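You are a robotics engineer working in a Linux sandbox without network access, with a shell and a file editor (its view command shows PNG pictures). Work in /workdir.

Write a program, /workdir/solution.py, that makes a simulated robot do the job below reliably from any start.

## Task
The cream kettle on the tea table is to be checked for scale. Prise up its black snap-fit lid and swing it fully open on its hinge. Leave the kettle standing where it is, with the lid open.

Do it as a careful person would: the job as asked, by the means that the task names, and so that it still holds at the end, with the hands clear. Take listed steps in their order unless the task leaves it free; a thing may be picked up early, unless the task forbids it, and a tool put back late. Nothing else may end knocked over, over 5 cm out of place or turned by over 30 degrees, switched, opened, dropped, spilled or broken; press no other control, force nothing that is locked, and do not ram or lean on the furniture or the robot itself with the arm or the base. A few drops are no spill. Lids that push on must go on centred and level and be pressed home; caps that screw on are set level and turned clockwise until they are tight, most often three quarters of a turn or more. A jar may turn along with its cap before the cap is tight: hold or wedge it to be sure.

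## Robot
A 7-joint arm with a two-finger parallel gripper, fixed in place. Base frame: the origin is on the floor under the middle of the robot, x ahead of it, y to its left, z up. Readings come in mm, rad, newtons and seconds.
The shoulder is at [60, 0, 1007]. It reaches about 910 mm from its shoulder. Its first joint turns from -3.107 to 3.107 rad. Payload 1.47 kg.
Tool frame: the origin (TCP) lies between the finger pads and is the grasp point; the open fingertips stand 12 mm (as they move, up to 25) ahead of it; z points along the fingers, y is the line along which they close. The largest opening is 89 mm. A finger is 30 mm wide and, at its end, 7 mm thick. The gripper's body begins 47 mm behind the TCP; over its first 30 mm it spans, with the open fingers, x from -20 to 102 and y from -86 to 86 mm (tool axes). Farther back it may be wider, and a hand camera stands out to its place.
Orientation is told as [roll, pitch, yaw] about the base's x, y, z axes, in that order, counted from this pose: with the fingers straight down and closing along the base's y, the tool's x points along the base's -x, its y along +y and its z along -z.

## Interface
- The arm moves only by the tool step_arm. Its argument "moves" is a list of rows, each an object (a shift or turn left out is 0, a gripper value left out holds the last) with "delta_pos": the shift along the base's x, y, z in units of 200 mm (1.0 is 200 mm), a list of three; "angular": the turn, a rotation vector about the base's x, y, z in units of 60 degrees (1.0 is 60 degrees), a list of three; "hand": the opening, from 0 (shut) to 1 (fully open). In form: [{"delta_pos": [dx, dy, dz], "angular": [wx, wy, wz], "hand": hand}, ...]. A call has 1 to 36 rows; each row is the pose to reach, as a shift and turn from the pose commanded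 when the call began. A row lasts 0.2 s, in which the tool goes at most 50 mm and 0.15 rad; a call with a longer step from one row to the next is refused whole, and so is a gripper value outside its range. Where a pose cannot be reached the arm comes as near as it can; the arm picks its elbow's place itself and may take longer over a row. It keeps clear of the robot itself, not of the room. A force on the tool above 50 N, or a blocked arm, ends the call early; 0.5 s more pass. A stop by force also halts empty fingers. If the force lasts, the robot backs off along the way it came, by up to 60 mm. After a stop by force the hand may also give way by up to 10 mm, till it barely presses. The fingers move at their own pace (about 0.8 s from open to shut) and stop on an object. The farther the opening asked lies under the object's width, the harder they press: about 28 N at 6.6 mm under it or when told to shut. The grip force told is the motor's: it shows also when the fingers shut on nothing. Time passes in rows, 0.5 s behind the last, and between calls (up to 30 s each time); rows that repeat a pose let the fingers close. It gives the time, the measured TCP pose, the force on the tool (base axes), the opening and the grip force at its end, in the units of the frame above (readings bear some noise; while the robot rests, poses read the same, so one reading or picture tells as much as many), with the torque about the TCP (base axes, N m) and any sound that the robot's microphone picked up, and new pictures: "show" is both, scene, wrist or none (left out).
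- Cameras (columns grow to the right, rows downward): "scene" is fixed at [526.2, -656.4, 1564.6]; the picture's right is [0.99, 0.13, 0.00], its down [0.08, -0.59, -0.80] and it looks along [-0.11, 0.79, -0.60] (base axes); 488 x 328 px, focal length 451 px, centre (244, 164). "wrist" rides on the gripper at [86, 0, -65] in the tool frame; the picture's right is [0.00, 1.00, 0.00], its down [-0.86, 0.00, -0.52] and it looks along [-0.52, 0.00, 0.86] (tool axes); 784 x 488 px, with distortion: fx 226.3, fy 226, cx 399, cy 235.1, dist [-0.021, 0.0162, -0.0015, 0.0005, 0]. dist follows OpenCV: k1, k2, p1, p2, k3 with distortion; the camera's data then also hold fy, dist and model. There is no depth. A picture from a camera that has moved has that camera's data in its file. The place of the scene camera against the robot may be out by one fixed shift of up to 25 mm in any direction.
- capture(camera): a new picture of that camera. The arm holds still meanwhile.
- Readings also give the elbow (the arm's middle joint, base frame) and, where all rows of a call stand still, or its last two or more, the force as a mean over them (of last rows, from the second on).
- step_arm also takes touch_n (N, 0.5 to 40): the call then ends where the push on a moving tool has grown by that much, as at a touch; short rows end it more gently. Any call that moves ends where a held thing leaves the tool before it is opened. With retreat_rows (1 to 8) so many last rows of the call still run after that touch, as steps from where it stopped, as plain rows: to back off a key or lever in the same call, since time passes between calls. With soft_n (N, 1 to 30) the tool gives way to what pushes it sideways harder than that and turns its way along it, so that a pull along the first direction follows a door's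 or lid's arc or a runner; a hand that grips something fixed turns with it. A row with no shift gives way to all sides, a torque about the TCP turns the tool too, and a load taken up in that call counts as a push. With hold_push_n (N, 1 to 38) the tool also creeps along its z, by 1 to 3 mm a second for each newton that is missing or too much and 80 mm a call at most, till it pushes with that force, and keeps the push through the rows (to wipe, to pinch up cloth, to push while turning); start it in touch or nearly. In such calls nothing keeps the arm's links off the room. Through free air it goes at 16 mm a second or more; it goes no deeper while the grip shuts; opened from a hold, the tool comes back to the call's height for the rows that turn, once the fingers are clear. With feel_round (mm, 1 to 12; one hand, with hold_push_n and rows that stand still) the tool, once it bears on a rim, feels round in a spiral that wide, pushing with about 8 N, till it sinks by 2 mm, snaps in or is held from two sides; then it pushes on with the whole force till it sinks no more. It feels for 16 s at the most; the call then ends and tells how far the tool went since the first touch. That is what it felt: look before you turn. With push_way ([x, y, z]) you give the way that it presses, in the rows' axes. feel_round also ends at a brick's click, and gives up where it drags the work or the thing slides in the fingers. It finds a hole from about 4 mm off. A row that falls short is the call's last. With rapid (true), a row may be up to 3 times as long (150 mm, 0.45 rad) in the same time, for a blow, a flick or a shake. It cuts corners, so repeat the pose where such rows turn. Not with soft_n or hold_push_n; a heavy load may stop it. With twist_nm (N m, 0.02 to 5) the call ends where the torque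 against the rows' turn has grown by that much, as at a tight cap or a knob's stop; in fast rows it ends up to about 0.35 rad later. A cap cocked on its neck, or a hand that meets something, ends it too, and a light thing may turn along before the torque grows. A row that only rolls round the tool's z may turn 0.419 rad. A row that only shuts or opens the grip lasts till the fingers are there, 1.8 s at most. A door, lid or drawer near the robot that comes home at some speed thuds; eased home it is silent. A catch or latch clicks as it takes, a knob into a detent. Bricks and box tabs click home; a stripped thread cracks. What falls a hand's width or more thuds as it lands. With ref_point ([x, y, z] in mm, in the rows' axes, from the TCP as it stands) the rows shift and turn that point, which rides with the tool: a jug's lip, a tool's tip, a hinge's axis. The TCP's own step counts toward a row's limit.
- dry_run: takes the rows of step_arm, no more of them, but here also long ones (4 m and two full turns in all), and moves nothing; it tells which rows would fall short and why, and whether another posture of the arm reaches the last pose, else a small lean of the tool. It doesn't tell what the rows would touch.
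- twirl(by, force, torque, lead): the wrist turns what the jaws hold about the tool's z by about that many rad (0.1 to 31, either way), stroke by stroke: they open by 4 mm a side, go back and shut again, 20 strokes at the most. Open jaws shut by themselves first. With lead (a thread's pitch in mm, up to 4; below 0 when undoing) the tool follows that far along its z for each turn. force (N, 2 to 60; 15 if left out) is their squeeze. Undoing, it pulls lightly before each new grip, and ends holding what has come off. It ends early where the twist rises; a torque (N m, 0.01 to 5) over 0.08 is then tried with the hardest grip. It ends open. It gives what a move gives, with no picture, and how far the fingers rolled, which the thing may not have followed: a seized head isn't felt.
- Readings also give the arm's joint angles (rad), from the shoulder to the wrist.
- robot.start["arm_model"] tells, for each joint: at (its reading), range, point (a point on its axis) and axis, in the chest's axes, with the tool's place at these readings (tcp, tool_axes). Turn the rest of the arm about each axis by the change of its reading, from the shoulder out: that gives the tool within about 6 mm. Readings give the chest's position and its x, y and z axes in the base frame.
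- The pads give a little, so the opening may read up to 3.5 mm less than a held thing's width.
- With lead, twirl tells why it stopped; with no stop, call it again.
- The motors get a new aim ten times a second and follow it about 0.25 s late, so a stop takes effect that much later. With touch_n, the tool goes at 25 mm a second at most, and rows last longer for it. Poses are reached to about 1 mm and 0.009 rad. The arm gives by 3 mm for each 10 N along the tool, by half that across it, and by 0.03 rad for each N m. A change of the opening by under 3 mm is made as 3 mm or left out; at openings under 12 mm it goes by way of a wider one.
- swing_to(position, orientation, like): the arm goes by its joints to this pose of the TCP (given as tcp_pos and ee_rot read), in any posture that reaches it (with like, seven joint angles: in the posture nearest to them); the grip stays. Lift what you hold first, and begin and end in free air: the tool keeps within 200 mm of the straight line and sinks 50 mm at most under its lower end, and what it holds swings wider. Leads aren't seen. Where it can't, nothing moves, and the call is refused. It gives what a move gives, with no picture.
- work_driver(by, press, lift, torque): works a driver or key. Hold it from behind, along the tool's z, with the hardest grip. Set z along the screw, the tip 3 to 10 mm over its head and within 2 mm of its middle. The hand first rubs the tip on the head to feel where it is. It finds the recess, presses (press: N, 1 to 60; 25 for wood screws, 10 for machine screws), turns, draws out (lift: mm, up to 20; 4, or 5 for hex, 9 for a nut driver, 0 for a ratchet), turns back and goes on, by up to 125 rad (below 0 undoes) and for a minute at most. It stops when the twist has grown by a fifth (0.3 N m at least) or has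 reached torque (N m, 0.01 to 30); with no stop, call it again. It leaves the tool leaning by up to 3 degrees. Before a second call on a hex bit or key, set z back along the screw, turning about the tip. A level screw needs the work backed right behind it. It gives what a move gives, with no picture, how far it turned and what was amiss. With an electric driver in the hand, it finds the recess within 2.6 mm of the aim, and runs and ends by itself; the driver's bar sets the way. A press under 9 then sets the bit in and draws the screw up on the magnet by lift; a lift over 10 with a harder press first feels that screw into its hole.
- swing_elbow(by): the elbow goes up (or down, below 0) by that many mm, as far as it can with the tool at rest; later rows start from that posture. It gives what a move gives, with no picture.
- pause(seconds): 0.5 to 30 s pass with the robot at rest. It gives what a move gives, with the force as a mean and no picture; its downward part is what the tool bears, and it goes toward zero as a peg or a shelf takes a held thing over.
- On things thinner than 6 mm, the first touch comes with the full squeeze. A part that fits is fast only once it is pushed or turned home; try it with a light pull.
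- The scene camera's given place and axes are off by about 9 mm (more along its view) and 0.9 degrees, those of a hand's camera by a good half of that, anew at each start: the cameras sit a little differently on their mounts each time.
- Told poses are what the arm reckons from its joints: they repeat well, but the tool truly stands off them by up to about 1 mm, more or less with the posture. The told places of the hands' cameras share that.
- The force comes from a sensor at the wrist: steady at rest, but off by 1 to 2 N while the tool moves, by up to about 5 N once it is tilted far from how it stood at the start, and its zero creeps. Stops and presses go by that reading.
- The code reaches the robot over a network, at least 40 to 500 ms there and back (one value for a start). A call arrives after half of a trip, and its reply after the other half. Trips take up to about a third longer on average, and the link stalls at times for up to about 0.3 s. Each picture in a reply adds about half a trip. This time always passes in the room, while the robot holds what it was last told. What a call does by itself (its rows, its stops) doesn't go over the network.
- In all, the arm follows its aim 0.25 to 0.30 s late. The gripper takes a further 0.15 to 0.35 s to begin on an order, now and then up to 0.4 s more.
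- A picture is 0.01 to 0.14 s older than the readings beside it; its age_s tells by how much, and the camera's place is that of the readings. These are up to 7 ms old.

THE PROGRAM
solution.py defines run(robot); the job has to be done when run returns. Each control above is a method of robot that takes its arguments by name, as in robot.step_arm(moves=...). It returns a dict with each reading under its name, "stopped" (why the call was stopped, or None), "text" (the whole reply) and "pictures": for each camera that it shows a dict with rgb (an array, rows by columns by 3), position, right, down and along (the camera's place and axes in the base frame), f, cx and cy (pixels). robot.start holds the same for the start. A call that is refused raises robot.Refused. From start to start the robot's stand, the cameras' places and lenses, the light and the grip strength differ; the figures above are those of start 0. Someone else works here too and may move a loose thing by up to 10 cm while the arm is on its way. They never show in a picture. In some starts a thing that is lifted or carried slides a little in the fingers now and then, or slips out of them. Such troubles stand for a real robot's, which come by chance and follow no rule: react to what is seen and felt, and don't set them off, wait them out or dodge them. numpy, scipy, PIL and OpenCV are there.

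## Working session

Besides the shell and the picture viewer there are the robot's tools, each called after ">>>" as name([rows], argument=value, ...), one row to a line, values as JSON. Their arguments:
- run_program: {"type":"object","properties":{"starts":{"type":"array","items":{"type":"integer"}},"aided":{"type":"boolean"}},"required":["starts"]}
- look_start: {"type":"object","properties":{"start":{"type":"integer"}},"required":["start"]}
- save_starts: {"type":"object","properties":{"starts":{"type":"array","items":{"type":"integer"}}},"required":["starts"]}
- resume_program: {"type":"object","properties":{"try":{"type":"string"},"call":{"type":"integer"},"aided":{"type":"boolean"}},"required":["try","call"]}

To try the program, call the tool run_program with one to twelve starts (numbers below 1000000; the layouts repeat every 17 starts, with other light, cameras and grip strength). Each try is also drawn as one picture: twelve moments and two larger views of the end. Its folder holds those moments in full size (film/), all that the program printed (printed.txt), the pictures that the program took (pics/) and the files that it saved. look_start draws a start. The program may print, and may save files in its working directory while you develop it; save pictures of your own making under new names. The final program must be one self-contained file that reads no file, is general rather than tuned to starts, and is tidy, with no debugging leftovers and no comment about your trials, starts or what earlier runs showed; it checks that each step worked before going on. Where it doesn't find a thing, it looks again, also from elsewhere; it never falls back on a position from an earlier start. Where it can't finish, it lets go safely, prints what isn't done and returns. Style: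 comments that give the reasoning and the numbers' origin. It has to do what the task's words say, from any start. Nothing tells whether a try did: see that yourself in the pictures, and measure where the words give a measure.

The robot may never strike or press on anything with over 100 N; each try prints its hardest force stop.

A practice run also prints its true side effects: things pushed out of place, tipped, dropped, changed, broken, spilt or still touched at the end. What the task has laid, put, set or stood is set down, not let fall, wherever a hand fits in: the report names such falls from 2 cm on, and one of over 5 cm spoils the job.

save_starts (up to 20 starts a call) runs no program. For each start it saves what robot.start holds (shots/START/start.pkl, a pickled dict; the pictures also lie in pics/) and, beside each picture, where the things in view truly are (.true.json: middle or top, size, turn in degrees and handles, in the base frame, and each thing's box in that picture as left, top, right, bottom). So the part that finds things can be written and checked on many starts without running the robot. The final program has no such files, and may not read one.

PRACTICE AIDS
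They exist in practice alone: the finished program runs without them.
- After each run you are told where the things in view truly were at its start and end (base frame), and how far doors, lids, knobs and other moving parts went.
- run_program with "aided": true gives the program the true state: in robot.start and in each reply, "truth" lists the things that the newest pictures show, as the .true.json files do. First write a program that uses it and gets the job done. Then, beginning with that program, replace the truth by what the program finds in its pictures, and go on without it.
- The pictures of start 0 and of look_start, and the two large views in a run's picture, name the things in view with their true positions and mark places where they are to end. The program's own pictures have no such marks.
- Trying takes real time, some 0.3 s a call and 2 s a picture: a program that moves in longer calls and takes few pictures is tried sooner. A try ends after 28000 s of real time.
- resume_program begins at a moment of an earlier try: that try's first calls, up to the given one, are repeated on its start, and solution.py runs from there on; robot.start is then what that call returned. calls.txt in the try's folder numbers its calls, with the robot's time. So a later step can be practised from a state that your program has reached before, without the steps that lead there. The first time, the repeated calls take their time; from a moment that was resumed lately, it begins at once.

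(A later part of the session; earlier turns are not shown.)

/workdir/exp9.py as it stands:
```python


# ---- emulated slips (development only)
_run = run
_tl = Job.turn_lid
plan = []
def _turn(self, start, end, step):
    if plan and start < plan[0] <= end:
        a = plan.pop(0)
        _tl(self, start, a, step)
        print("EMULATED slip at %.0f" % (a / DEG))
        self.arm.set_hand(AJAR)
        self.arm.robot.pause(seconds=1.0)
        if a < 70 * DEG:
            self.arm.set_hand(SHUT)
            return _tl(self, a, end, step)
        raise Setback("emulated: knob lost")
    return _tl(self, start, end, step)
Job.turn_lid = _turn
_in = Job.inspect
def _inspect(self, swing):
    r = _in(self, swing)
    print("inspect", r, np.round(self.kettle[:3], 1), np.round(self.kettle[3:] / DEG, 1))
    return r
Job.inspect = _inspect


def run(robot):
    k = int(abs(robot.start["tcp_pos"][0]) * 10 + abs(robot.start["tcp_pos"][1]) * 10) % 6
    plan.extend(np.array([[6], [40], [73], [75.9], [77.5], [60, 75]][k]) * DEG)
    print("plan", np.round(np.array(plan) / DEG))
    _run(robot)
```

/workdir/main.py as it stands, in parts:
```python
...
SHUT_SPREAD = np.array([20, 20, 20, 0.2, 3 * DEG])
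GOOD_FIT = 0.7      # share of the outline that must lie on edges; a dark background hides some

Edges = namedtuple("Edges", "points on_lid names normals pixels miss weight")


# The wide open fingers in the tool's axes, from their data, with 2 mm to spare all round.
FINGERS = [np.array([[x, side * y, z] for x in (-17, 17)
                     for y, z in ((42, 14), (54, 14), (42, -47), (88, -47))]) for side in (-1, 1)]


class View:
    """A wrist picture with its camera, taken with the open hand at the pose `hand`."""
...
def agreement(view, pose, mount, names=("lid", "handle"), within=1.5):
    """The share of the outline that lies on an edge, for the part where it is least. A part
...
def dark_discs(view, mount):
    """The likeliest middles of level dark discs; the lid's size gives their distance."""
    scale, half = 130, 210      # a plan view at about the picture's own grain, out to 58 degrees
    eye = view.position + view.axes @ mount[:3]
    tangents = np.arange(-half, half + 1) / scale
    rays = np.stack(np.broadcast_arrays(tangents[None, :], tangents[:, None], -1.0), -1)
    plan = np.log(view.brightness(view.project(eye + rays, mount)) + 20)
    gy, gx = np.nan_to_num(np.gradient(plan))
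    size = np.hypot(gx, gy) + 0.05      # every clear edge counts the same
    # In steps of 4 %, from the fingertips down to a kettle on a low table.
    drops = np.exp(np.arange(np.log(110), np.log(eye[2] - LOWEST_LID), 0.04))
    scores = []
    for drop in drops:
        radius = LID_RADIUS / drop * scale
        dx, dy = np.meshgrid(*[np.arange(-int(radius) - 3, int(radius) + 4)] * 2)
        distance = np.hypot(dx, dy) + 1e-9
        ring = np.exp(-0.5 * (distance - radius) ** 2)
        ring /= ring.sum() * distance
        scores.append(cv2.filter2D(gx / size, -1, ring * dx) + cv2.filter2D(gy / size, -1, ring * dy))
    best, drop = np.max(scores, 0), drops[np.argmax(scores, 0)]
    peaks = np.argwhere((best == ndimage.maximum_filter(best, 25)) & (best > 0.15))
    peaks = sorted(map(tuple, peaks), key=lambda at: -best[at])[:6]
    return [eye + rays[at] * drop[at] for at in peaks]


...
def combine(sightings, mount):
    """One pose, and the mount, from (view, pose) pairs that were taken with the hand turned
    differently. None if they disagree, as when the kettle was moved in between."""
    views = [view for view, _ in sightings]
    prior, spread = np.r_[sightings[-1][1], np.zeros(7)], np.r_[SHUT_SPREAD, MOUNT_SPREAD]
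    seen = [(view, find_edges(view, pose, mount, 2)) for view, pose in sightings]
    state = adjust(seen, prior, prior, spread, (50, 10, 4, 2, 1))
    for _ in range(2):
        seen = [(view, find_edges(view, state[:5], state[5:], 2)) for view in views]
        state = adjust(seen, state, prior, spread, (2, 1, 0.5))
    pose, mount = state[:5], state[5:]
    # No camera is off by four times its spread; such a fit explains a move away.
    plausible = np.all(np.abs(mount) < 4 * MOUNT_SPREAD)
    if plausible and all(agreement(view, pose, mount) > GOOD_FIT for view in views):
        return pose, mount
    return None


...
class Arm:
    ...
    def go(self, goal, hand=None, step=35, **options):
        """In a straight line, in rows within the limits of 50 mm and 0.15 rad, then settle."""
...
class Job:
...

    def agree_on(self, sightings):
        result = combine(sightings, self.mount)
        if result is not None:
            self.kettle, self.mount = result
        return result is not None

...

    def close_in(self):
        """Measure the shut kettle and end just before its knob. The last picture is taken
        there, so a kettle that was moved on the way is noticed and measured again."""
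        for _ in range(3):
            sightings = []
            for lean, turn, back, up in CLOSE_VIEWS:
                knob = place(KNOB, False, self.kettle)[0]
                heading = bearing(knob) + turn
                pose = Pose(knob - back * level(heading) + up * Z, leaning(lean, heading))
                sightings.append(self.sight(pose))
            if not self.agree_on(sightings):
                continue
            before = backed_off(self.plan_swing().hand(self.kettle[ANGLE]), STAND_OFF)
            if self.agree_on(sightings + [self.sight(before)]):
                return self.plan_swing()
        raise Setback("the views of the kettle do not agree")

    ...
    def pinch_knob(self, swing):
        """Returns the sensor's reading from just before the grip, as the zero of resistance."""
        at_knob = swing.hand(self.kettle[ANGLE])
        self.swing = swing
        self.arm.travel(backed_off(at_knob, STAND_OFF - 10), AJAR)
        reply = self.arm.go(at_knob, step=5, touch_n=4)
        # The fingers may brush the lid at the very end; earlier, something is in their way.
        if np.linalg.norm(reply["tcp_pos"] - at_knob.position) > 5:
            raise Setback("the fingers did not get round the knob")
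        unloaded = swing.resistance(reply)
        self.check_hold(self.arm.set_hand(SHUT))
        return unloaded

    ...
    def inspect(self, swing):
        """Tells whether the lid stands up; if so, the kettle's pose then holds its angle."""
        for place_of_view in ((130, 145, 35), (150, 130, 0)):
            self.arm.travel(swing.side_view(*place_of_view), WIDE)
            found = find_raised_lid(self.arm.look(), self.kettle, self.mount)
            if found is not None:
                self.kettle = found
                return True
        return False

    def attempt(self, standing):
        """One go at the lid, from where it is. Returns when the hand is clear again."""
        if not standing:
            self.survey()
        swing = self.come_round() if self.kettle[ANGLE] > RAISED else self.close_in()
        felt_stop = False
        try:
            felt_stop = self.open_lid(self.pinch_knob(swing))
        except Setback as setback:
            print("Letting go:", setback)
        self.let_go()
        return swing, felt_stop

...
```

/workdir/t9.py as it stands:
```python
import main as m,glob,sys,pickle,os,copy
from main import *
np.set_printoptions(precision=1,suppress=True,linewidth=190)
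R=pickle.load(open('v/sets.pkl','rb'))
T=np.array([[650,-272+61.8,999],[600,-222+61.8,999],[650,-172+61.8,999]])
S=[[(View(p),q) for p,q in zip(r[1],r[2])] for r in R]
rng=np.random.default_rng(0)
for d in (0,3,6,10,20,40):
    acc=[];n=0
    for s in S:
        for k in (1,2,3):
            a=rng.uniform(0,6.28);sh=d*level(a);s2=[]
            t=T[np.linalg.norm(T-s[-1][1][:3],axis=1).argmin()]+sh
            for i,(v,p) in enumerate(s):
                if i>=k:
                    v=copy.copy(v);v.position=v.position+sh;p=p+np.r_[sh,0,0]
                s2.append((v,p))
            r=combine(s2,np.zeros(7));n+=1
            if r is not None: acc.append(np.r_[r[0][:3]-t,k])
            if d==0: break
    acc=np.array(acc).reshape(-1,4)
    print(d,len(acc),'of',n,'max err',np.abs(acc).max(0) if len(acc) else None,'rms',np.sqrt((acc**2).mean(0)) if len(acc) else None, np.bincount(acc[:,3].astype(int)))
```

```bash
cd /workdir && python - <<'E'
s=open('main.py').read()
s=s.replace('''GOOD_FIT = 0.7      # share of the outline that must lie on edges; a dark background hides some
''','''# The share of the outline that must lie on edges; a dark background hides some. A fit that
# several views share is bound more tightly, and from low down the lid's near rim is faint.
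GOOD_FIT, GOOD_JOINT_FIT = 0.7, 0.55
''')
s=s.replace('''all(agreement(view, pose, mount) > GOOD_FIT for view in views)''','''all(agreement(view, pose, mount) > GOOD_JOINT_FIT for view in views)''')
open('main.py','w').write(s)
t=open('t9.py').read()
t=t.replace("from main import *","from main import *\nfrom pics import view as mkview\nif len(sys.argv)>1: m.GOOD_JOINT_FIT=float(sys.argv[1])").replace("View(p)","mkview(m,p)")
open('t9.py','w').write(t)
E
nproc; (timeout 550 python t9.py 0.55 > v/t9a.txt 2>&1 &  timeout 550 python t9.py 0.7 > v/t9b.txt 2>&1; wait); cat v/t9a.txt; echo; cat v/t9b.txt
```

```text
2
0 43 of 43 max err [1.9 1.9 2.6 1. ] rms [1.  0.9 1.  1. ] [ 0 43]
3 86 of 129 max err [4.5 4.9 9.6 2. ] rms [1.6 2.2 4.4 1.6] [ 0 43 43]
6 42 of 129 max err [ 5.4  7.7 15.2  2. ] rms [ 2.3  3.6 10.5  1.5] [ 0 25 17]
10 5 of 129 max err [ 2.1  5.8 26.6  1. ] rms [ 1.4  4.7 24.8  1. ] [0 5]
20 0 of 129 max err None rms None []
40 0 of 129 max err None rms None []

0 43 of 43 max err [1.9 1.9 2.6 1. ] rms [1.  0.9 1.  1. ] [ 0 43]
3 83 of 129 max err [4.5 4.9 9.6 2. ] rms [1.6 2.2 4.5 1.6] [ 0 40 43]
6 23 of 129 max err [ 5.4  7.7 15.2  2. ] rms [ 2.2  3.7 11.7  1.4] [ 0 15  8]
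10 3 of 129 max err [ 2.1  5.8 26.6  1. ] rms [ 1.5  4.8 25.1  1. ] [0 3]
20 0 of 129 max err None rms None []
40 0 of 129 max err None rms None []
```

```bash
cd /workdir && cat > exp13.py <<'E'


# ---- development only: force the rarely used branches
_run = run
mode = {}
_fs = find_shut_kettle
def find_shut_kettle(view, mount):
    p = _fs(view, mount)
    print("shut", None if p is None else np.round(p[:3]))
    if mode["blind"] > 0:
        mode["blind"] -= 1
        return None
    return p


class Proxy:
    def __init__(self, robot):
        self._r = robot
        self.start = robot.start
        self.Refused = robot.Refused

    def __getattr__(self, name):
        f = getattr(self._r, name)

        def call(**kw):
            if name == "swing_to" and mode["refuse"] > 0:
                mode["refuse"] -= 1
                print("EMULATED refusal")
                raise self._r.Refused("emulated")
            r = f(**kw)
            if name == "step_arm" and (r["stopped"] or "out of reach" in r["text"]):
                print("!!", r["text"][:300].replace("\n", " | "))
            return r
        return call


def run(robot):
    k = int(abs(robot.start["tcp_pos"][0]) * 10 + abs(robot.start["tcp_pos"][1]) * 10) % 4
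    mode["blind"], mode["refuse"] = [(6, 0), (0, 1), (0, 2), (3, 1)][k]
    print(mode, robot.start["tcp_pos"], robot.start["joint angles"])
    _run(Proxy(robot))
E
cat main.py exp13.py > solution.py
```

```text
(no output)
```

>>> run_program(starts=[48,49,50,51,52,53,54,55])

```text
start 48: the program ran to its end; ended at 59 s after 35 calls; force stops 0; side effects: none; picture: runs/021_start48/film.png
truly, at the start (base frame, mm): kettle lid middle [601.0, -164.0, 999.0], turned to -0.0 degrees (shut 0.0, open 82.0)
truly, at the end (base frame, mm): kettle lid middle [601.0, -213.0, 1056.0], turned to 81.9 degrees (shut 0.0, open 82.0); kettle middle [600.0, -192.0, 898.0], turned -89.0 degrees; kettle switch middle [504.0, -217.0, 822.0], turned to 0.0 degrees (shut 0.0, open 14.0); lunch box lid middle [737.0, -31.0, 867.0], turned to -0.0 degrees (shut 0.0, open 105.0); mug middle [700.0, -400.0, 847.0], turned -60.0 degrees
truly, parts that move: kettle lid turns from 0 (shut) to 82 (open) degrees: -0 at the start, -0 to 82 on the way, 81.9 at the end; kettle switch turns from 0 (shut) to 14 (open) degrees: -0 at the start, -0 to -0 on the way, 0 at the end; lunch box lid turns from 0 (shut) to 105 (open) degrees: -0 at the start, -0 to -0 on the way, -0 at the end; tea table left drawer slides from 0 (shut) to 336 (open) mm: 0 at the start, 0 to 0 on the way, 0 at the end
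{'blind': 3, 'refuse': 1} [299.4, -113.7, 1282.0] [-0.698, -0.435, 0.141, 1.492, 0.066, 2.077, 2.604]
EMULATED refusal
shut [ 606. -156.  997.]
shut [ 607. -157.  996.]
shut [ 607. -160.  996.]
shut [ 607. -165.  996.]
shut [ 607. -157.  997.]
shut [ 604. -156.  994.]
shut [ 607. -161.  997.]
shut [ 602. -159. 1000.]
The lid stands open, seen at 82.3 degrees.

start 49: the program ran to its end; ended at 56 s after 29 calls; force stops 0; side effects: none; picture: runs/021_start49/film.png
truly, at the start (base frame, mm): kettle lid middle [650.0, -214.0, 999.0], turned to -0.0 degrees (shut 0.0, open 82.0)
truly, at the end (base frame, mm): kettle lid middle [651.0, -264.0, 1056.0], turned to 82.0 degrees (shut 0.0, open 82.0); kettle middle [650.0, -242.0, 898.0], turned -91.0 degrees; kettle switch middle [554.0, -265.0, 822.0], turned to 0.0 degrees (shut 0.0, open 14.0); lunch box lid middle [787.0, -81.0, 867.0], turned to -0.0 degrees (shut 0.0, open 105.0); mug middle [750.0, -450.0, 847.0], turned -60.0 degrees
truly, parts that move: kettle lid turns from 0 (shut) to 82 (open) degrees: -0 at the start, -0 to 82 on the way, 82 at the end; kettle switch turns from 0 (shut) to 14 (open) degrees: -0 at the start, -0 to -0 on the way, 0 at the end; lunch box lid turns from 0 (shut) to 105 (open) degrees: -0 at the start, -0 to -0 on the way, -0 at the end; tea table left drawer slides from 0 (shut) to 336 (open) mm: 0 at the start, 0 to 0 on the way, 0 at the end
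{'blind': 0, 'refuse': 1} [390.5, -124.8, 1236.6] [-2.222, -0.852, 0.789, 1.435, 0.742, 2.232, 2.019]
EMULATED refusal
shut [ 648. -206. 1015.]
shut [ 644. -209. 1011.]
shut [ 649. -209. 1011.]
shut [ 650. -207. 1012.]
shut [ 650. -211.  999.]
The lid stands open, seen at 82.2 degrees.

start 50: the program ran to its end; ended at 53 s after 29 calls; force stops 0; side effects: none; picture: runs/021_start50/film.png
truly, at the start (base frame, mm): kettle lid middle [601.0, -163.0, 999.0], turned to -0.0 degrees (shut 0.0, open 82.0)
truly, at the end (base frame, mm): kettle lid middle [601.0, -213.0, 1056.0], turned to 82.0 degrees (shut 0.0, open 82.0); kettle middle [600.0, -191.0, 898.0], turned -90.0 degrees; kettle switch middle [503.0, -215.0, 822.0], turned to 0.0 degrees (shut 0.0, open 14.0); lunch box lid middle [737.0, -30.0, 867.0], turned to -0.0 degrees (shut 0.0, open 105.0); mug middle [700.0, -400.0, 847.0], turned -60.0 degrees
truly, parts that move: kettle lid turns from 0 (shut) to 82 (open) degrees: -0 at the start, -0 to 82 on the way, 82 at the end; kettle switch turns from 0 (shut) to 14 (open) degrees: -0 at the start, -0 to -0 on the way, 0 at the end; lunch box lid turns from 0 (shut) to 105 (open) degrees: -0 at the start, -0 to -0 on the way, -0 at the end; tea table left drawer slides from 0 (shut) to 336 (open) mm: 0 at the start, 0 to 0 on the way, 0 at the end
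{'blind': 0, 'refuse': 1} [320.1, 14.0, 1284.0] [-1.667, -0.815, 0.559, 1.412, 0.59, 2.374, 2.327]
EMULATED refusal
shut [ 605. -159.  986.]
shut [ 607. -162.  989.]
shut [ 604. -160.  986.]
shut [ 601. -167.  988.]
shut [ 599. -159.  997.]
The lid stands open, seen at 82.6 degrees.

start 51: the program ran to its end; ended at 72 s after 40 calls; force stops 0; side effects: none; picture: runs/021_start51/film.png
truly, at the start (base frame, mm): kettle lid middle [651.0, -113.0, 999.0], turned to -0.0 degrees (shut 0.0, open 82.0)
truly, at the end (base frame, mm): kettle lid middle [650.0, -165.0, 1056.0], turned to 82.0 degrees (shut 0.0, open 82.0); kettle middle [650.0, -143.0, 898.0], turned -91.0 degrees; kettle switch middle [553.0, -165.0, 822.0], turned to 0.0 degrees (shut 0.0, open 14.0); lunch box lid middle [787.0, 20.0, 867.0], turned to -0.0 degrees (shut 0.0, open 105.0); mug middle [750.0, -350.0, 847.0], turned -60.0 degrees
truly, parts that move: kettle lid turns from 0 (shut) to 82 (open) degrees: -0 at the start, -0 to 82 on the way, 82 at the end; kettle switch turns from 0 (shut) to 14 (open) degrees: -0 at the start, -0 to -0 on the way, 0 at the end; lunch box lid turns from 0 (shut) to 105 (open) degrees: -0 at the start, -0 to -0 on the way, -0 at the end; tea table left drawer slides from 0 (shut) to 336 (open) mm: 0 at the start, 0 to 0 on the way, 0 at the end
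{'blind': 6, 'refuse': 0} [298.0, -205.2, 1222.4] [-0.428, -0.417, -0.185, 1.686, -0.077, 1.866, 2.522]
shut [ 641. -108. 1000.]
shut [ 644. -107.  999.]
shut [ 646. -106.  997.]
shut [ 651. -106. 1000.]
shut [ 637. -111. 1003.]
shut None
Not open yet: the kettle was not found
shut [ 641. -108.  999.]
shut [ 643. -108.  997.]
shut [ 644. -111. 1001.]
shut [ 649. -104.  998.]
shut [ 651. -111.  997.]
The lid stands open, seen at 82.8 degrees.

start 52: the program ran to its end; ended at 71 s after 41 calls; force stops 0; side effects: none; picture: runs/021_start52/film.png
truly, at the start (base frame, mm): kettle lid middle [651.0, -213.0, 999.0], turned to -0.0 degrees (shut 0.0, open 82.0)
truly, at the end (base frame, mm): kettle lid middle [651.0, -264.0, 1056.0], turned to 81.8 degrees (shut 0.0, open 82.0); kettle middle [650.0, -242.0, 898.0], turned -90.0 degrees; kettle switch middle [554.0, -267.0, 822.0], turned to 0.0 degrees (shut 0.0, open 14.0); lunch box lid middle [787.0, -80.0, 867.0], turned to -0.0 degrees (shut 0.0, open 105.0); mug middle [750.0, -450.0, 847.0], turned -60.0 degrees
truly, parts that move: kettle lid turns from 0 (shut) to 82 (open) degrees: -0 at the start, -0 to 82 on the way, 81.8 at the end; kettle switch turns from 0 (shut) to 14 (open) degrees: -0 at the start, -0 to -0 on the way, 0 at the end; lunch box lid turns from 0 (shut) to 105 (open) degrees: -0 at the start, -0 to -0 on the way, -0 at the end; tea table left drawer slides from 0 (shut) to 336 (open) mm: 0 at the start, 0 to 0 on the way, 0 at the end
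{'blind': 6, 'refuse': 0} [389.9, -39.3, 1244.2] [-1.737, -0.726, 0.77, 1.482, 0.581, 2.143, 2.375]
shut [ 648. -215. 1007.]
shut [ 647. -215. 1004.]
shut [ 643. -213. 1002.]
shut [ 642. -210.  999.]
shut [ 653. -218. 1010.]
shut None
Not open yet: the kettle was not found
shut [ 648. -215. 1007.]
shut [ 647. -215. 1002.]
shut [ 651. -215. 1003.]
shut [ 645. -210. 1002.]
shut [ 652. -209.  999.]
The lid stands open, seen at 82.2 degrees.

start 53: the program ran to its end; ended at 75 s after 40 calls; force stops 0; side effects: none; picture: runs/021_start53/film.png
truly, at the start (base frame, mm): kettle lid middle [601.0, -164.0, 999.0], turned to -0.0 degrees (shut 0.0, open 82.0)
truly, at the end (base frame, mm): kettle lid middle [601.0, -214.0, 1056.0], turned to 82.0 degrees (shut 0.0, open 82.0); kettle middle [600.0, -192.0, 898.0], turned -90.0 degrees; kettle switch middle [504.0, -215.0, 822.0], turned to 0.0 degrees (shut 0.0, open 14.0); lunch box lid middle [737.0, -31.0, 867.0], turned to -0.0 degrees (shut 0.0, open 105.0); mug middle [700.0, -400.0, 847.0], turned -60.0 degrees
truly, parts that move: kettle lid turns from 0 (shut) to 82 (open) degrees: -0 at the start, -0 to 82 on the way, 82 at the end; kettle switch turns from 0 (shut) to 14 (open) degrees: -0 at the start, -0 to -0 on the way, 0 at the end; lunch box lid turns from 0 (shut) to 105 (open) degrees: -0 at the start, -0 to -0 on the way, -0 at the end; tea table left drawer slides from 0 (shut) to 336 (open) mm: 0 at the start, 0 to 0 on the way, 0 at the end
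{'blind': 6, 'refuse': 0} [186.0, -260.8, 1299.6] [-1.107, -0.305, -0.009, 1.33, -0.003, 2.119, 2.026]
shut [ 598. -164.  995.]
shut [ 597. -163.  995.]
shut [ 595. -162.  993.]
shut [ 593. -159.  992.]
shut [ 601. -161. 1000.]
shut None
Not open yet: the kettle was not found
shut [ 598. -164.  996.]
shut [ 598. -164.  994.]
shut [ 598. -164.  994.]
shut [ 597. -161.  994.]
shut [ 600. -161.  997.]
The lid stands open, seen at 82.4 degrees.

start 54: the program ran to its end; ended at 63 s after 29 calls; force stops 0; side effects: none; picture: runs/021_start54/film.png
truly, at the start (base frame, mm): kettle lid middle [651.0, -114.0, 999.0], turned to -0.0 degrees (shut 0.0, open 82.0)
truly, at the end (base frame, mm): kettle lid middle [651.0, -164.0, 1056.0], turned to 82.0 degrees (shut 0.0, open 82.0); kettle middle [650.0, -142.0, 898.0], turned -89.0 degrees; kettle switch middle [553.0, -167.0, 822.0], turned to 0.0 degrees (shut 0.0, open 14.0); lunch box lid middle [787.0, 19.0, 867.0], turned to -0.0 degrees (shut 0.0, open 105.0); mug middle [750.0, -350.0, 847.0], turned -60.0 degrees
truly, parts that move: kettle lid turns from 0 (shut) to 82 (open) degrees: -0 at the start, -0 to 82 on the way, 82 at the end; kettle switch turns from 0 (shut) to 14 (open) degrees: -0 at the start, -0 to -0 on the way, 0 at the end; lunch box lid turns from 0 (shut) to 105 (open) degrees: -0 at the start, -0 to -0 on the way, -0 at the end; tea table left drawer slides from 0 (shut) to 336 (open) mm: 0 at the start, 0 to 0 on the way, 0 at the end
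{'blind': 0, 'refuse': 1} [334.4, 152.5, 1248.4] [1.129, -0.407, -0.394, 1.559, -0.164, 1.957, -2.438]
EMULATED refusal
shut [ 647. -110.  996.]
shut [ 649. -111.  995.]
shut [ 647. -112.  995.]
shut [ 649. -110.  995.]
shut [ 649. -111.  998.]
The lid stands open, seen at 82.4 degrees.

start 55: the program ran to its end; ended at 76 s after 35 calls; force stops 0; side effects: none; picture: runs/021_start55/film.png
truly, at the start (base frame, mm): kettle lid middle [651.0, -213.0, 999.0], turned to -0.0 degrees (shut 0.0, open 82.0)
truly, at the end (base frame, mm): kettle lid middle [650.0, -263.0, 1056.0], turned to 81.9 degrees (shut 0.0, open 82.0); kettle middle [650.0, -241.0, 898.0], turned -90.0 degrees; kettle switch middle [553.0, -266.0, 822.0], turned to 0.0 degrees (shut 0.0, open 14.0); lunch box lid middle [787.0, -80.0, 867.0], turned to -0.0 degrees (shut 0.0, open 105.0); mug middle [750.0, -450.0, 847.0], turned -60.0 degrees
truly, parts that move: kettle lid turns from 0 (shut) to 82 (open) degrees: -0 at the start, -0 to 82 on the way, 81.9 at the end; kettle switch turns from 0 (shut) to 14 (open) degrees: -0 at the start, -0 to -0 on the way, 0 at the end; lunch box lid turns from 0 (shut) to 105 (open) degrees: -0 at the start, -0 to -0 on the way, -0 at the end; tea table left drawer slides from 0 (shut) to 336 (open) mm: 0 at the start, 0 to 0 on the way, 0 at the end
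{'blind': 3, 'refuse': 1} [382.1, -86.2, 1246.1] [-1.759, -0.646, 0.777, 1.482, 0.508, 2.091, 2.32]
EMULATED refusal
shut [ 652. -212. 1003.]
shut [ 652. -215. 1001.]
shut [ 649. -216. 1001.]
shut [ 645. -218. 1000.]
shut [ 653. -215. 1001.]
shut [ 655. -212.  998.]
shut [ 648. -216.  999.]
shut [ 649. -210.  998.]
The lid stands open, seen at 82.2 degrees.
```

```bash
cd /workdir && grep -n "GOOD_JOINT_FIT" main.py && cat main.py exp9.py > solution.py && python -c "import ast;ast.parse(open('solution.py').read());print('ok')"
```

```text
102:GOOD_FIT, GOOD_JOINT_FIT = 0.7, 0.55
312:    if plausible and all(agreement(view, pose, mount) > GOOD_JOINT_FIT for view in views):
ok
```

>>> run_program(starts=[56,57,58,59,60,61,62,63])

```text
start 56: the program ran to its end; ended at 44 s after 26 calls; force stops 0; side effects: none; picture: runs/022_start56/film.png
truly, at the start (base frame, mm): kettle lid middle [601.0, -164.0, 999.0], turned to -0.0 degrees (shut 0.0, open 82.0)
truly, at the end (base frame, mm): kettle lid middle [601.0, -213.0, 1056.0], turned to 81.9 degrees (shut 0.0, open 82.0); kettle middle [600.0, -191.0, 898.0], turned -90.0 degrees; kettle switch middle [504.0, -216.0, 822.0], turned to 0.0 degrees (shut 0.0, open 14.0); lunch box lid middle [737.0, -31.0, 867.0], turned to -0.0 degrees (shut 0.0, open 105.0); mug middle [700.0, -400.0, 847.0], turned -60.0 degrees
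truly, parts that move: kettle lid turns from 0 (shut) to 82 (open) degrees: -0 at the start, -0 to 81.9 on the way, 81.9 at the end; kettle switch turns from 0 (shut) to 14 (open) degrees: -0 at the start, -0 to -0 on the way, 0 at the end; lunch box lid turns from 0 (shut) to 105 (open) degrees: -0 at the start, -0 to -0 on the way, -0 at the end; tea table left drawer slides from 0 (shut) to 336 (open) mm: 0 at the start, 0 to 0 on the way, 0 at the end
plan [76.]
EMULATED slip at 76
Letting go: emulated: knob lost
inspect True [ 600.6 -158.6  997.7] [90.  82.3]
The lid stands open, seen at 82.3 degrees.

start 57: the program ran to its end; ended at 46 s after 27 calls; force stops 0; side effects: none; picture: runs/022_start57/film.png
truly, at the start (base frame, mm): kettle lid middle [651.0, -114.0, 999.0], turned to -0.0 degrees (shut 0.0, open 82.0)
truly, at the end (base frame, mm): kettle lid middle [651.0, -163.0, 1056.0], turned to 81.9 degrees (shut 0.0, open 82.0); kettle middle [650.0, -141.0, 898.0], turned -90.0 degrees; kettle switch middle [554.0, -166.0, 822.0], turned to 0.0 degrees (shut 0.0, open 14.0); lunch box lid middle [787.0, 19.0, 867.0], turned to -0.0 degrees (shut 0.0, open 105.0); mug middle [750.0, -350.0, 847.0], turned -60.0 degrees
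truly, parts that move: kettle lid turns from 0 (shut) to 82 (open) degrees: -0 at the start, -0 to 81.9 on the way, 81.9 at the end; kettle switch turns from 0 (shut) to 14 (open) degrees: -0 at the start, -0 to -0 on the way, 0 at the end; lunch box lid turns from 0 (shut) to 105 (open) degrees: -0 at the start, -0 to -0 on the way, -0 at the end; tea table left drawer slides from 0 (shut) to 336 (open) mm: 0 at the start, 0 to 0 on the way, 0 at the end
plan [78.]
EMULATED slip at 78
Letting go: emulated: knob lost
inspect True [ 650.4 -109.3  997.9] [90.7 82.2]
The lid stands open, seen at 82.2 degrees.

start 58: the program ran to its end; ended at 58 s after 31 calls; force stops 0; side effects: none; picture: runs/022_start58/film.png
truly, at the start (base frame, mm): kettle lid middle [650.0, -214.0, 999.0], turned to -0.0 degrees (shut 0.0, open 82.0)
truly, at the end (base frame, mm): kettle lid middle [650.0, -264.0, 1056.0], turned to 82.0 degrees (shut 0.0, open 82.0); kettle middle [650.0, -243.0, 898.0], turned -89.0 degrees; kettle switch middle [553.0, -267.0, 822.0], turned to 0.0 degrees (shut 0.0, open 14.0); lunch box lid middle [787.0, -81.0, 867.0], turned to -0.0 degrees (shut 0.0, open 105.0); mug middle [750.0, -450.0, 847.0], turned -60.0 degrees
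truly, parts that move: kettle lid turns from 0 (shut) to 82 (open) degrees: -0 at the start, -0 to 82 on the way, 82 at the end; kettle switch turns from 0 (shut) to 14 (open) degrees: -0 at the start, -0 to -0 on the way, 0 at the end; lunch box lid turns from 0 (shut) to 105 (open) degrees: -0 at the start, -0 to -0 on the way, -0 at the end; tea table left drawer slides from 0 (shut) to 336 (open) mm: 0 at the start, 0 to 0 on the way, 0 at the end
plan [6.]
EMULATED slip at 6
inspect True [ 649.3 -211.1  996.9] [90.9 82.3]
The lid stands open, seen at 82.3 degrees.

start 59: the program ran to its end; ended at 56 s after 31 calls; force stops 0; side effects: none; picture: runs/022_start59/film.png
truly, at the start (base frame, mm): kettle lid middle [601.0, -164.0, 999.0], turned to -0.0 degrees (shut 0.0, open 82.0); kettle middle [600.0, -192.0, 898.0], turned -90.0 degrees
truly, at the end (base frame, mm): kettle lid middle [600.0, -213.0, 1056.0], turned to 82.0 degrees (shut 0.0, open 82.0); kettle middle [600.0, -191.0, 898.0], turned -90.0 degrees; kettle switch middle [503.0, -216.0, 822.0], turned to 0.0 degrees (shut 0.0, open 14.0); lunch box lid middle [737.0, -31.0, 867.0], turned to -0.0 degrees (shut 0.0, open 105.0); mug middle [700.0, -400.0, 847.0], turned -60.0 degrees
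truly, parts that move: kettle lid turns from 0 (shut) to 82 (open) degrees: -0 at the start, -0 to 82 on the way, 82 at the end; kettle switch turns from 0 (shut) to 14 (open) degrees: -0 at the start, -0 to -0 on the way, 0 at the end; lunch box lid turns from 0 (shut) to 105 (open) degrees: -0 at the start, -0 to -0 on the way, -0 at the end; tea table left drawer slides from 0 (shut) to 336 (open) mm: 0 at the start, 0 to 0 on the way, 0 at the end
plan [6.]
EMULATED slip at 6
inspect True [ 600.  -158.5  996.6] [90.1 82.4]
The lid stands open, seen at 82.4 degrees.

start 60: the program ran to its end; ended at 91 s after 55 calls; force stops 0; side effects: none; picture: runs/022_start60/film.png
truly, at the start (base frame, mm): kettle lid middle [651.0, -113.0, 999.0], turned to -0.0 degrees (shut 0.0, open 82.0)
truly, at the end (base frame, mm): kettle lid middle [651.0, -163.0, 1056.0], turned to 82.0 degrees (shut 0.0, open 82.0); kettle middle [650.0, -141.0, 898.0], turned -89.0 degrees; kettle switch middle [554.0, -167.0, 822.0], turned to 0.0 degrees (shut 0.0, open 14.0); lunch box lid middle [787.0, 20.0, 867.0], turned to -0.0 degrees (shut 0.0, open 105.0); mug middle [750.0, -350.0, 847.0], turned -60.0 degrees
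truly, parts that move: kettle lid turns from 0 (shut) to 82 (open) degrees: -0 at the start, -0 to 82 on the way, 82 at the end; kettle switch turns from 0 (shut) to 14 (open) degrees: -0 at the start, -0 to -0 on the way, 0 at the end; lunch box lid turns from 0 (shut) to 105 (open) degrees: -0 at the start, -0 to -0 on the way, -0 at the end; tea table left drawer slides from 0 (shut) to 336 (open) mm: 0 at the start, 0 to 0 on the way, 0 at the end
plan [73.]
EMULATED slip at 73
Letting go: emulated: knob lost
inspect False [ 650. -109.  998.] [89.9 -0.2]
Not open yet: the lid is not up
inspect True [ 649.3 -107.9  998.5] [91.  82.3]
The lid stands open, seen at 82.3 degrees.

start 61: the program ran to its end; ended at 52 s after 30 calls; force stops 0; side effects: none; picture: runs/022_start61/film.png
truly, at the start (base frame, mm): kettle lid middle [650.0, -214.0, 999.0], turned to -0.0 degrees (shut 0.0, open 82.0)
truly, at the end (base frame, mm): kettle lid middle [650.0, -264.0, 1056.0], turned to 81.9 degrees (shut 0.0, open 82.0); kettle middle [650.0, -242.0, 898.0], turned -90.0 degrees; kettle switch middle [553.0, -266.0, 822.0], turned to 0.0 degrees (shut 0.0, open 14.0); lunch box lid middle [787.0, -81.0, 867.0], turned to -0.0 degrees (shut 0.0, open 105.0); mug middle [750.0, -450.0, 847.0], turned -60.0 degrees
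truly, parts that move: kettle lid turns from 0 (shut) to 82 (open) degrees: -0 at the start, -0 to 82 on the way, 81.9 at the end; kettle switch turns from 0 (shut) to 14 (open) degrees: -0 at the start, -0 to -0 on the way, 0 at the end; lunch box lid turns from 0 (shut) to 105 (open) degrees: -0 at the start, -0 to -0 on the way, -0 at the end; tea table left drawer slides from 0 (shut) to 336 (open) mm: 0 at the start, 0 to 0 on the way, 0 at the end
plan [6.]
EMULATED slip at 6
inspect True [ 650.2 -212.4  998.2] [90.  81.8]
The lid stands open, seen at 81.8 degrees.

start 62: the program ran to its end; ended at 82 s after 38 calls; force stops 0; side effects: none; picture: runs/022_start62/film.png
truly, at the start (base frame, mm): kettle lid middle [601.0, -164.0, 999.0], turned to -0.0 degrees (shut 0.0, open 82.0)
truly, at the end (base frame, mm): kettle lid middle [600.0, -214.0, 1056.0], turned to 82.0 degrees (shut 0.0, open 82.0); kettle middle [600.0, -192.0, 898.0], turned -90.0 degrees; kettle switch middle [503.0, -216.0, 822.0], turned to 0.0 degrees (shut 0.0, open 14.0); lunch box lid middle [737.0, -31.0, 867.0], turned to -0.0 degrees (shut 0.0, open 105.0); mug middle [700.0, -400.0, 847.0], turned -60.0 degrees
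truly, parts that move: kettle lid turns from 0 (shut) to 82 (open) degrees: -0 at the start, -0 to 82 on the way, 82 at the end; kettle switch turns from 0 (shut) to 14 (open) degrees: -0 at the start, -0 to -0 on the way, 0 at the end; lunch box lid turns from 0 (shut) to 105 (open) degrees: -0 at the start, -0 to -0 on the way, -0 at the end; tea table left drawer slides from 0 (shut) to 336 (open) mm: 0 at the start, 0 to 0 on the way, 0 at the end
plan [73.]
EMULATED slip at 73
Letting go: emulated: knob lost
inspect True [ 598.7 -161.7  997.1] [89.9 75.5]
Not open yet: the lid stands short of its stop
inspect True [ 599.4 -161.5  997. ] [89.4 82.1]
The lid stands open, seen at 82.1 degrees.

start 63: the program ran to its end; ended at 55 s after 26 calls; force stops 0; side effects: none; picture: runs/022_start63/film.png
truly, at the start (base frame, mm): kettle lid middle [651.0, -113.0, 999.0], turned to -0.0 degrees (shut 0.0, open 82.0)
truly, at the end (base frame, mm): kettle lid middle [651.0, -163.0, 1056.0], turned to 81.8 degrees (shut 0.0, open 82.0); kettle middle [650.0, -141.0, 898.0], turned -90.0 degrees; kettle switch middle [554.0, -166.0, 822.0], turned to 0.0 degrees (shut 0.0, open 14.0); lunch box lid middle [787.0, 20.0, 867.0], turned to -0.0 degrees (shut 0.0, open 105.0); mug middle [750.0, -350.0, 847.0], turned -60.0 degrees
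truly, parts that move: kettle lid turns from 0 (shut) to 82 (open) degrees: -0 at the start, -0 to 81.9 on the way, 81.8 at the end; kettle switch turns from 0 (shut) to 14 (open) degrees: -0 at the start, -0 to -0 on the way, 0 at the end; lunch box lid turns from 0 (shut) to 105 (open) degrees: -0 at the start, -0 to -0 on the way, -0 at the end; tea table left drawer slides from 0 (shut) to 336 (open) mm: 0 at the start, 0 to 0 on the way, 0 at the end
plan [76.]
EMULATED slip at 76
Letting go: emulated: knob lost
inspect True [ 650.7 -110.6  998.2] [90.2 82.4]
The lid stands open, seen at 82.4 degrees.
```

```bash
cd /workdir && cp main.py v/main_before_tidy.py && python - <<'E'
s=open('main.py').read()
def rep(a,b):
    global s
    assert s.count(a)==1,(s.count(a),a)
    s=s.replace(a,b)
rep('''Edges = namedtuple("Edges", "points on_lid names normals pixels miss weight")


# The wide open fingers in the tool's axes, from their data, with 2 mm to spare all round.
FINGERS = [np.array([[x, side * y, z] for x in (-17, 17)
                     for y, z in ((42, 14), (54, 14), (42, -47), (88, -47))]) for side in (-1, 1)]
''','''# The wide open fingers in the tool's axes, from their data, with 2 mm to spare all round.
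FINGERS = [np.array([[x, side * y, z] for x in (-17, 17)
                     for y, z in ((42, 14), (54, 14), (42, -47), (88, -47))]) for side in (-1, 1)]

Edges = namedtuple("Edges", "points on_lid names normals pixels miss weight")
''')
rep('''GOOD_FIT, GOOD_JOINT_FIT = 0.7, 0.55

#''','''GOOD_FIT, GOOD_JOINT_FIT = 0.7, 0.55
#''')
rep('''        scores.append(cv2.filter2D(gx / size, -1, ring * dx) + cv2.filter2D(gy / size, -1, ring * dy))
''','''        scores.append(cv2.filter2D(gx / size, -1, ring * dx)
                      + cv2.filter2D(gy / size, -1, ring * dy))
''')
rep('''        reply = self.arm.go(at_knob, step=5, touch_n=4)
''','''        reply = self.arm.go(at_knob, step=5, touch_n=4)     # twice the sensor's error in motion
''')
rep('''        for place_of_view in ((130, 145, 35), (150, 130, 0)):
''','''        # Both places leave the fingers well off the lid; each gives it another background.
        for place_of_view in ((130, 145, 35), (150, 130, 0)):
''')
rep('''        """One go at the lid, from where it is. Returns when the hand is clear again."""
''','''        """One go at the lid, from where it is, ending with the hand clear again.
        Returns the swing that was used, and whether the stop was felt."""
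''')
rep('''    def close_in(self):''','''    def close_in(self):''')
rep('''    def agree_on(self, sightings):
''','''    def agree_on(self, sightings):
        """Take over the pose and mount that all sightings share, if there are such."""
''')
open('main.py','w').write(s)
E
awk 'length>100{print FILENAME": "FNR": "length}' main.py
python - <<'E'
import ast
def strip(p):
    t=ast.parse(open(p).read())
    for n in ast.walk(t):
        if isinstance(n,(ast.FunctionDef,ast.ClassDef,ast.Module)) and ast.get_docstring(n): n.body=n.body[1:]
    return sorted(ast.dump(n) for n in t.body)
print('same code:',strip('/workdir/main.py')==strip('/workdir/v/main_before_tidy.py'))
E
python -m pyflakes main.py 2>&1 | head; grep -n -i -E "truth|open\(|pickle|debug|trial|start [0-9]" main.py; cp main.py solution.py; cmp main.py solution.py && sed -n 90,112p solution.py
```

```text
same code: True
python3.13: No module named pyflakes
    return place(HINGE, False, pose)[0], level(pose[HEADING] - np.pi / 2)


# ----------------------------------------------------------------------------------- seeing
# The camera's error ("mount") is its shift and turn in its own axes, and the pixels by which
# blur makes a dark thing look larger. It is specified as about 5 mm, more along the view, and
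# 0.5 degrees.
MOUNT_SPREAD = np.array([4, 4, 6, 0.007, 0.007, 0.007, 0.3])
# How far off a first guess of the pose may be. A lid that fell shut rests 3 degrees up.
SHUT_SPREAD = np.array([20, 20, 20, 0.2, 3 * DEG])
# The share of the outline that must lie on edges; a dark background hides some. A fit that
# several views share is bound more tightly, and from low down the lid's near rim is faint.
GOOD_FIT, GOOD_JOINT_FIT = 0.7, 0.55
# The wide open fingers in the tool's axes, from their data, with 2 mm to spare all round.
FINGERS = [np.array([[x, side * y, z] for x in (-17, 17)
                     for y, z in ((42, 14), (54, 14), (42, -47), (88, -47))]) for side in (-1, 1)]

Edges = namedtuple("Edges", "points on_lid names normals pixels miss weight")


class View:
    """A wrist picture with its camera, taken with the open hand at the pose `hand`."""
```

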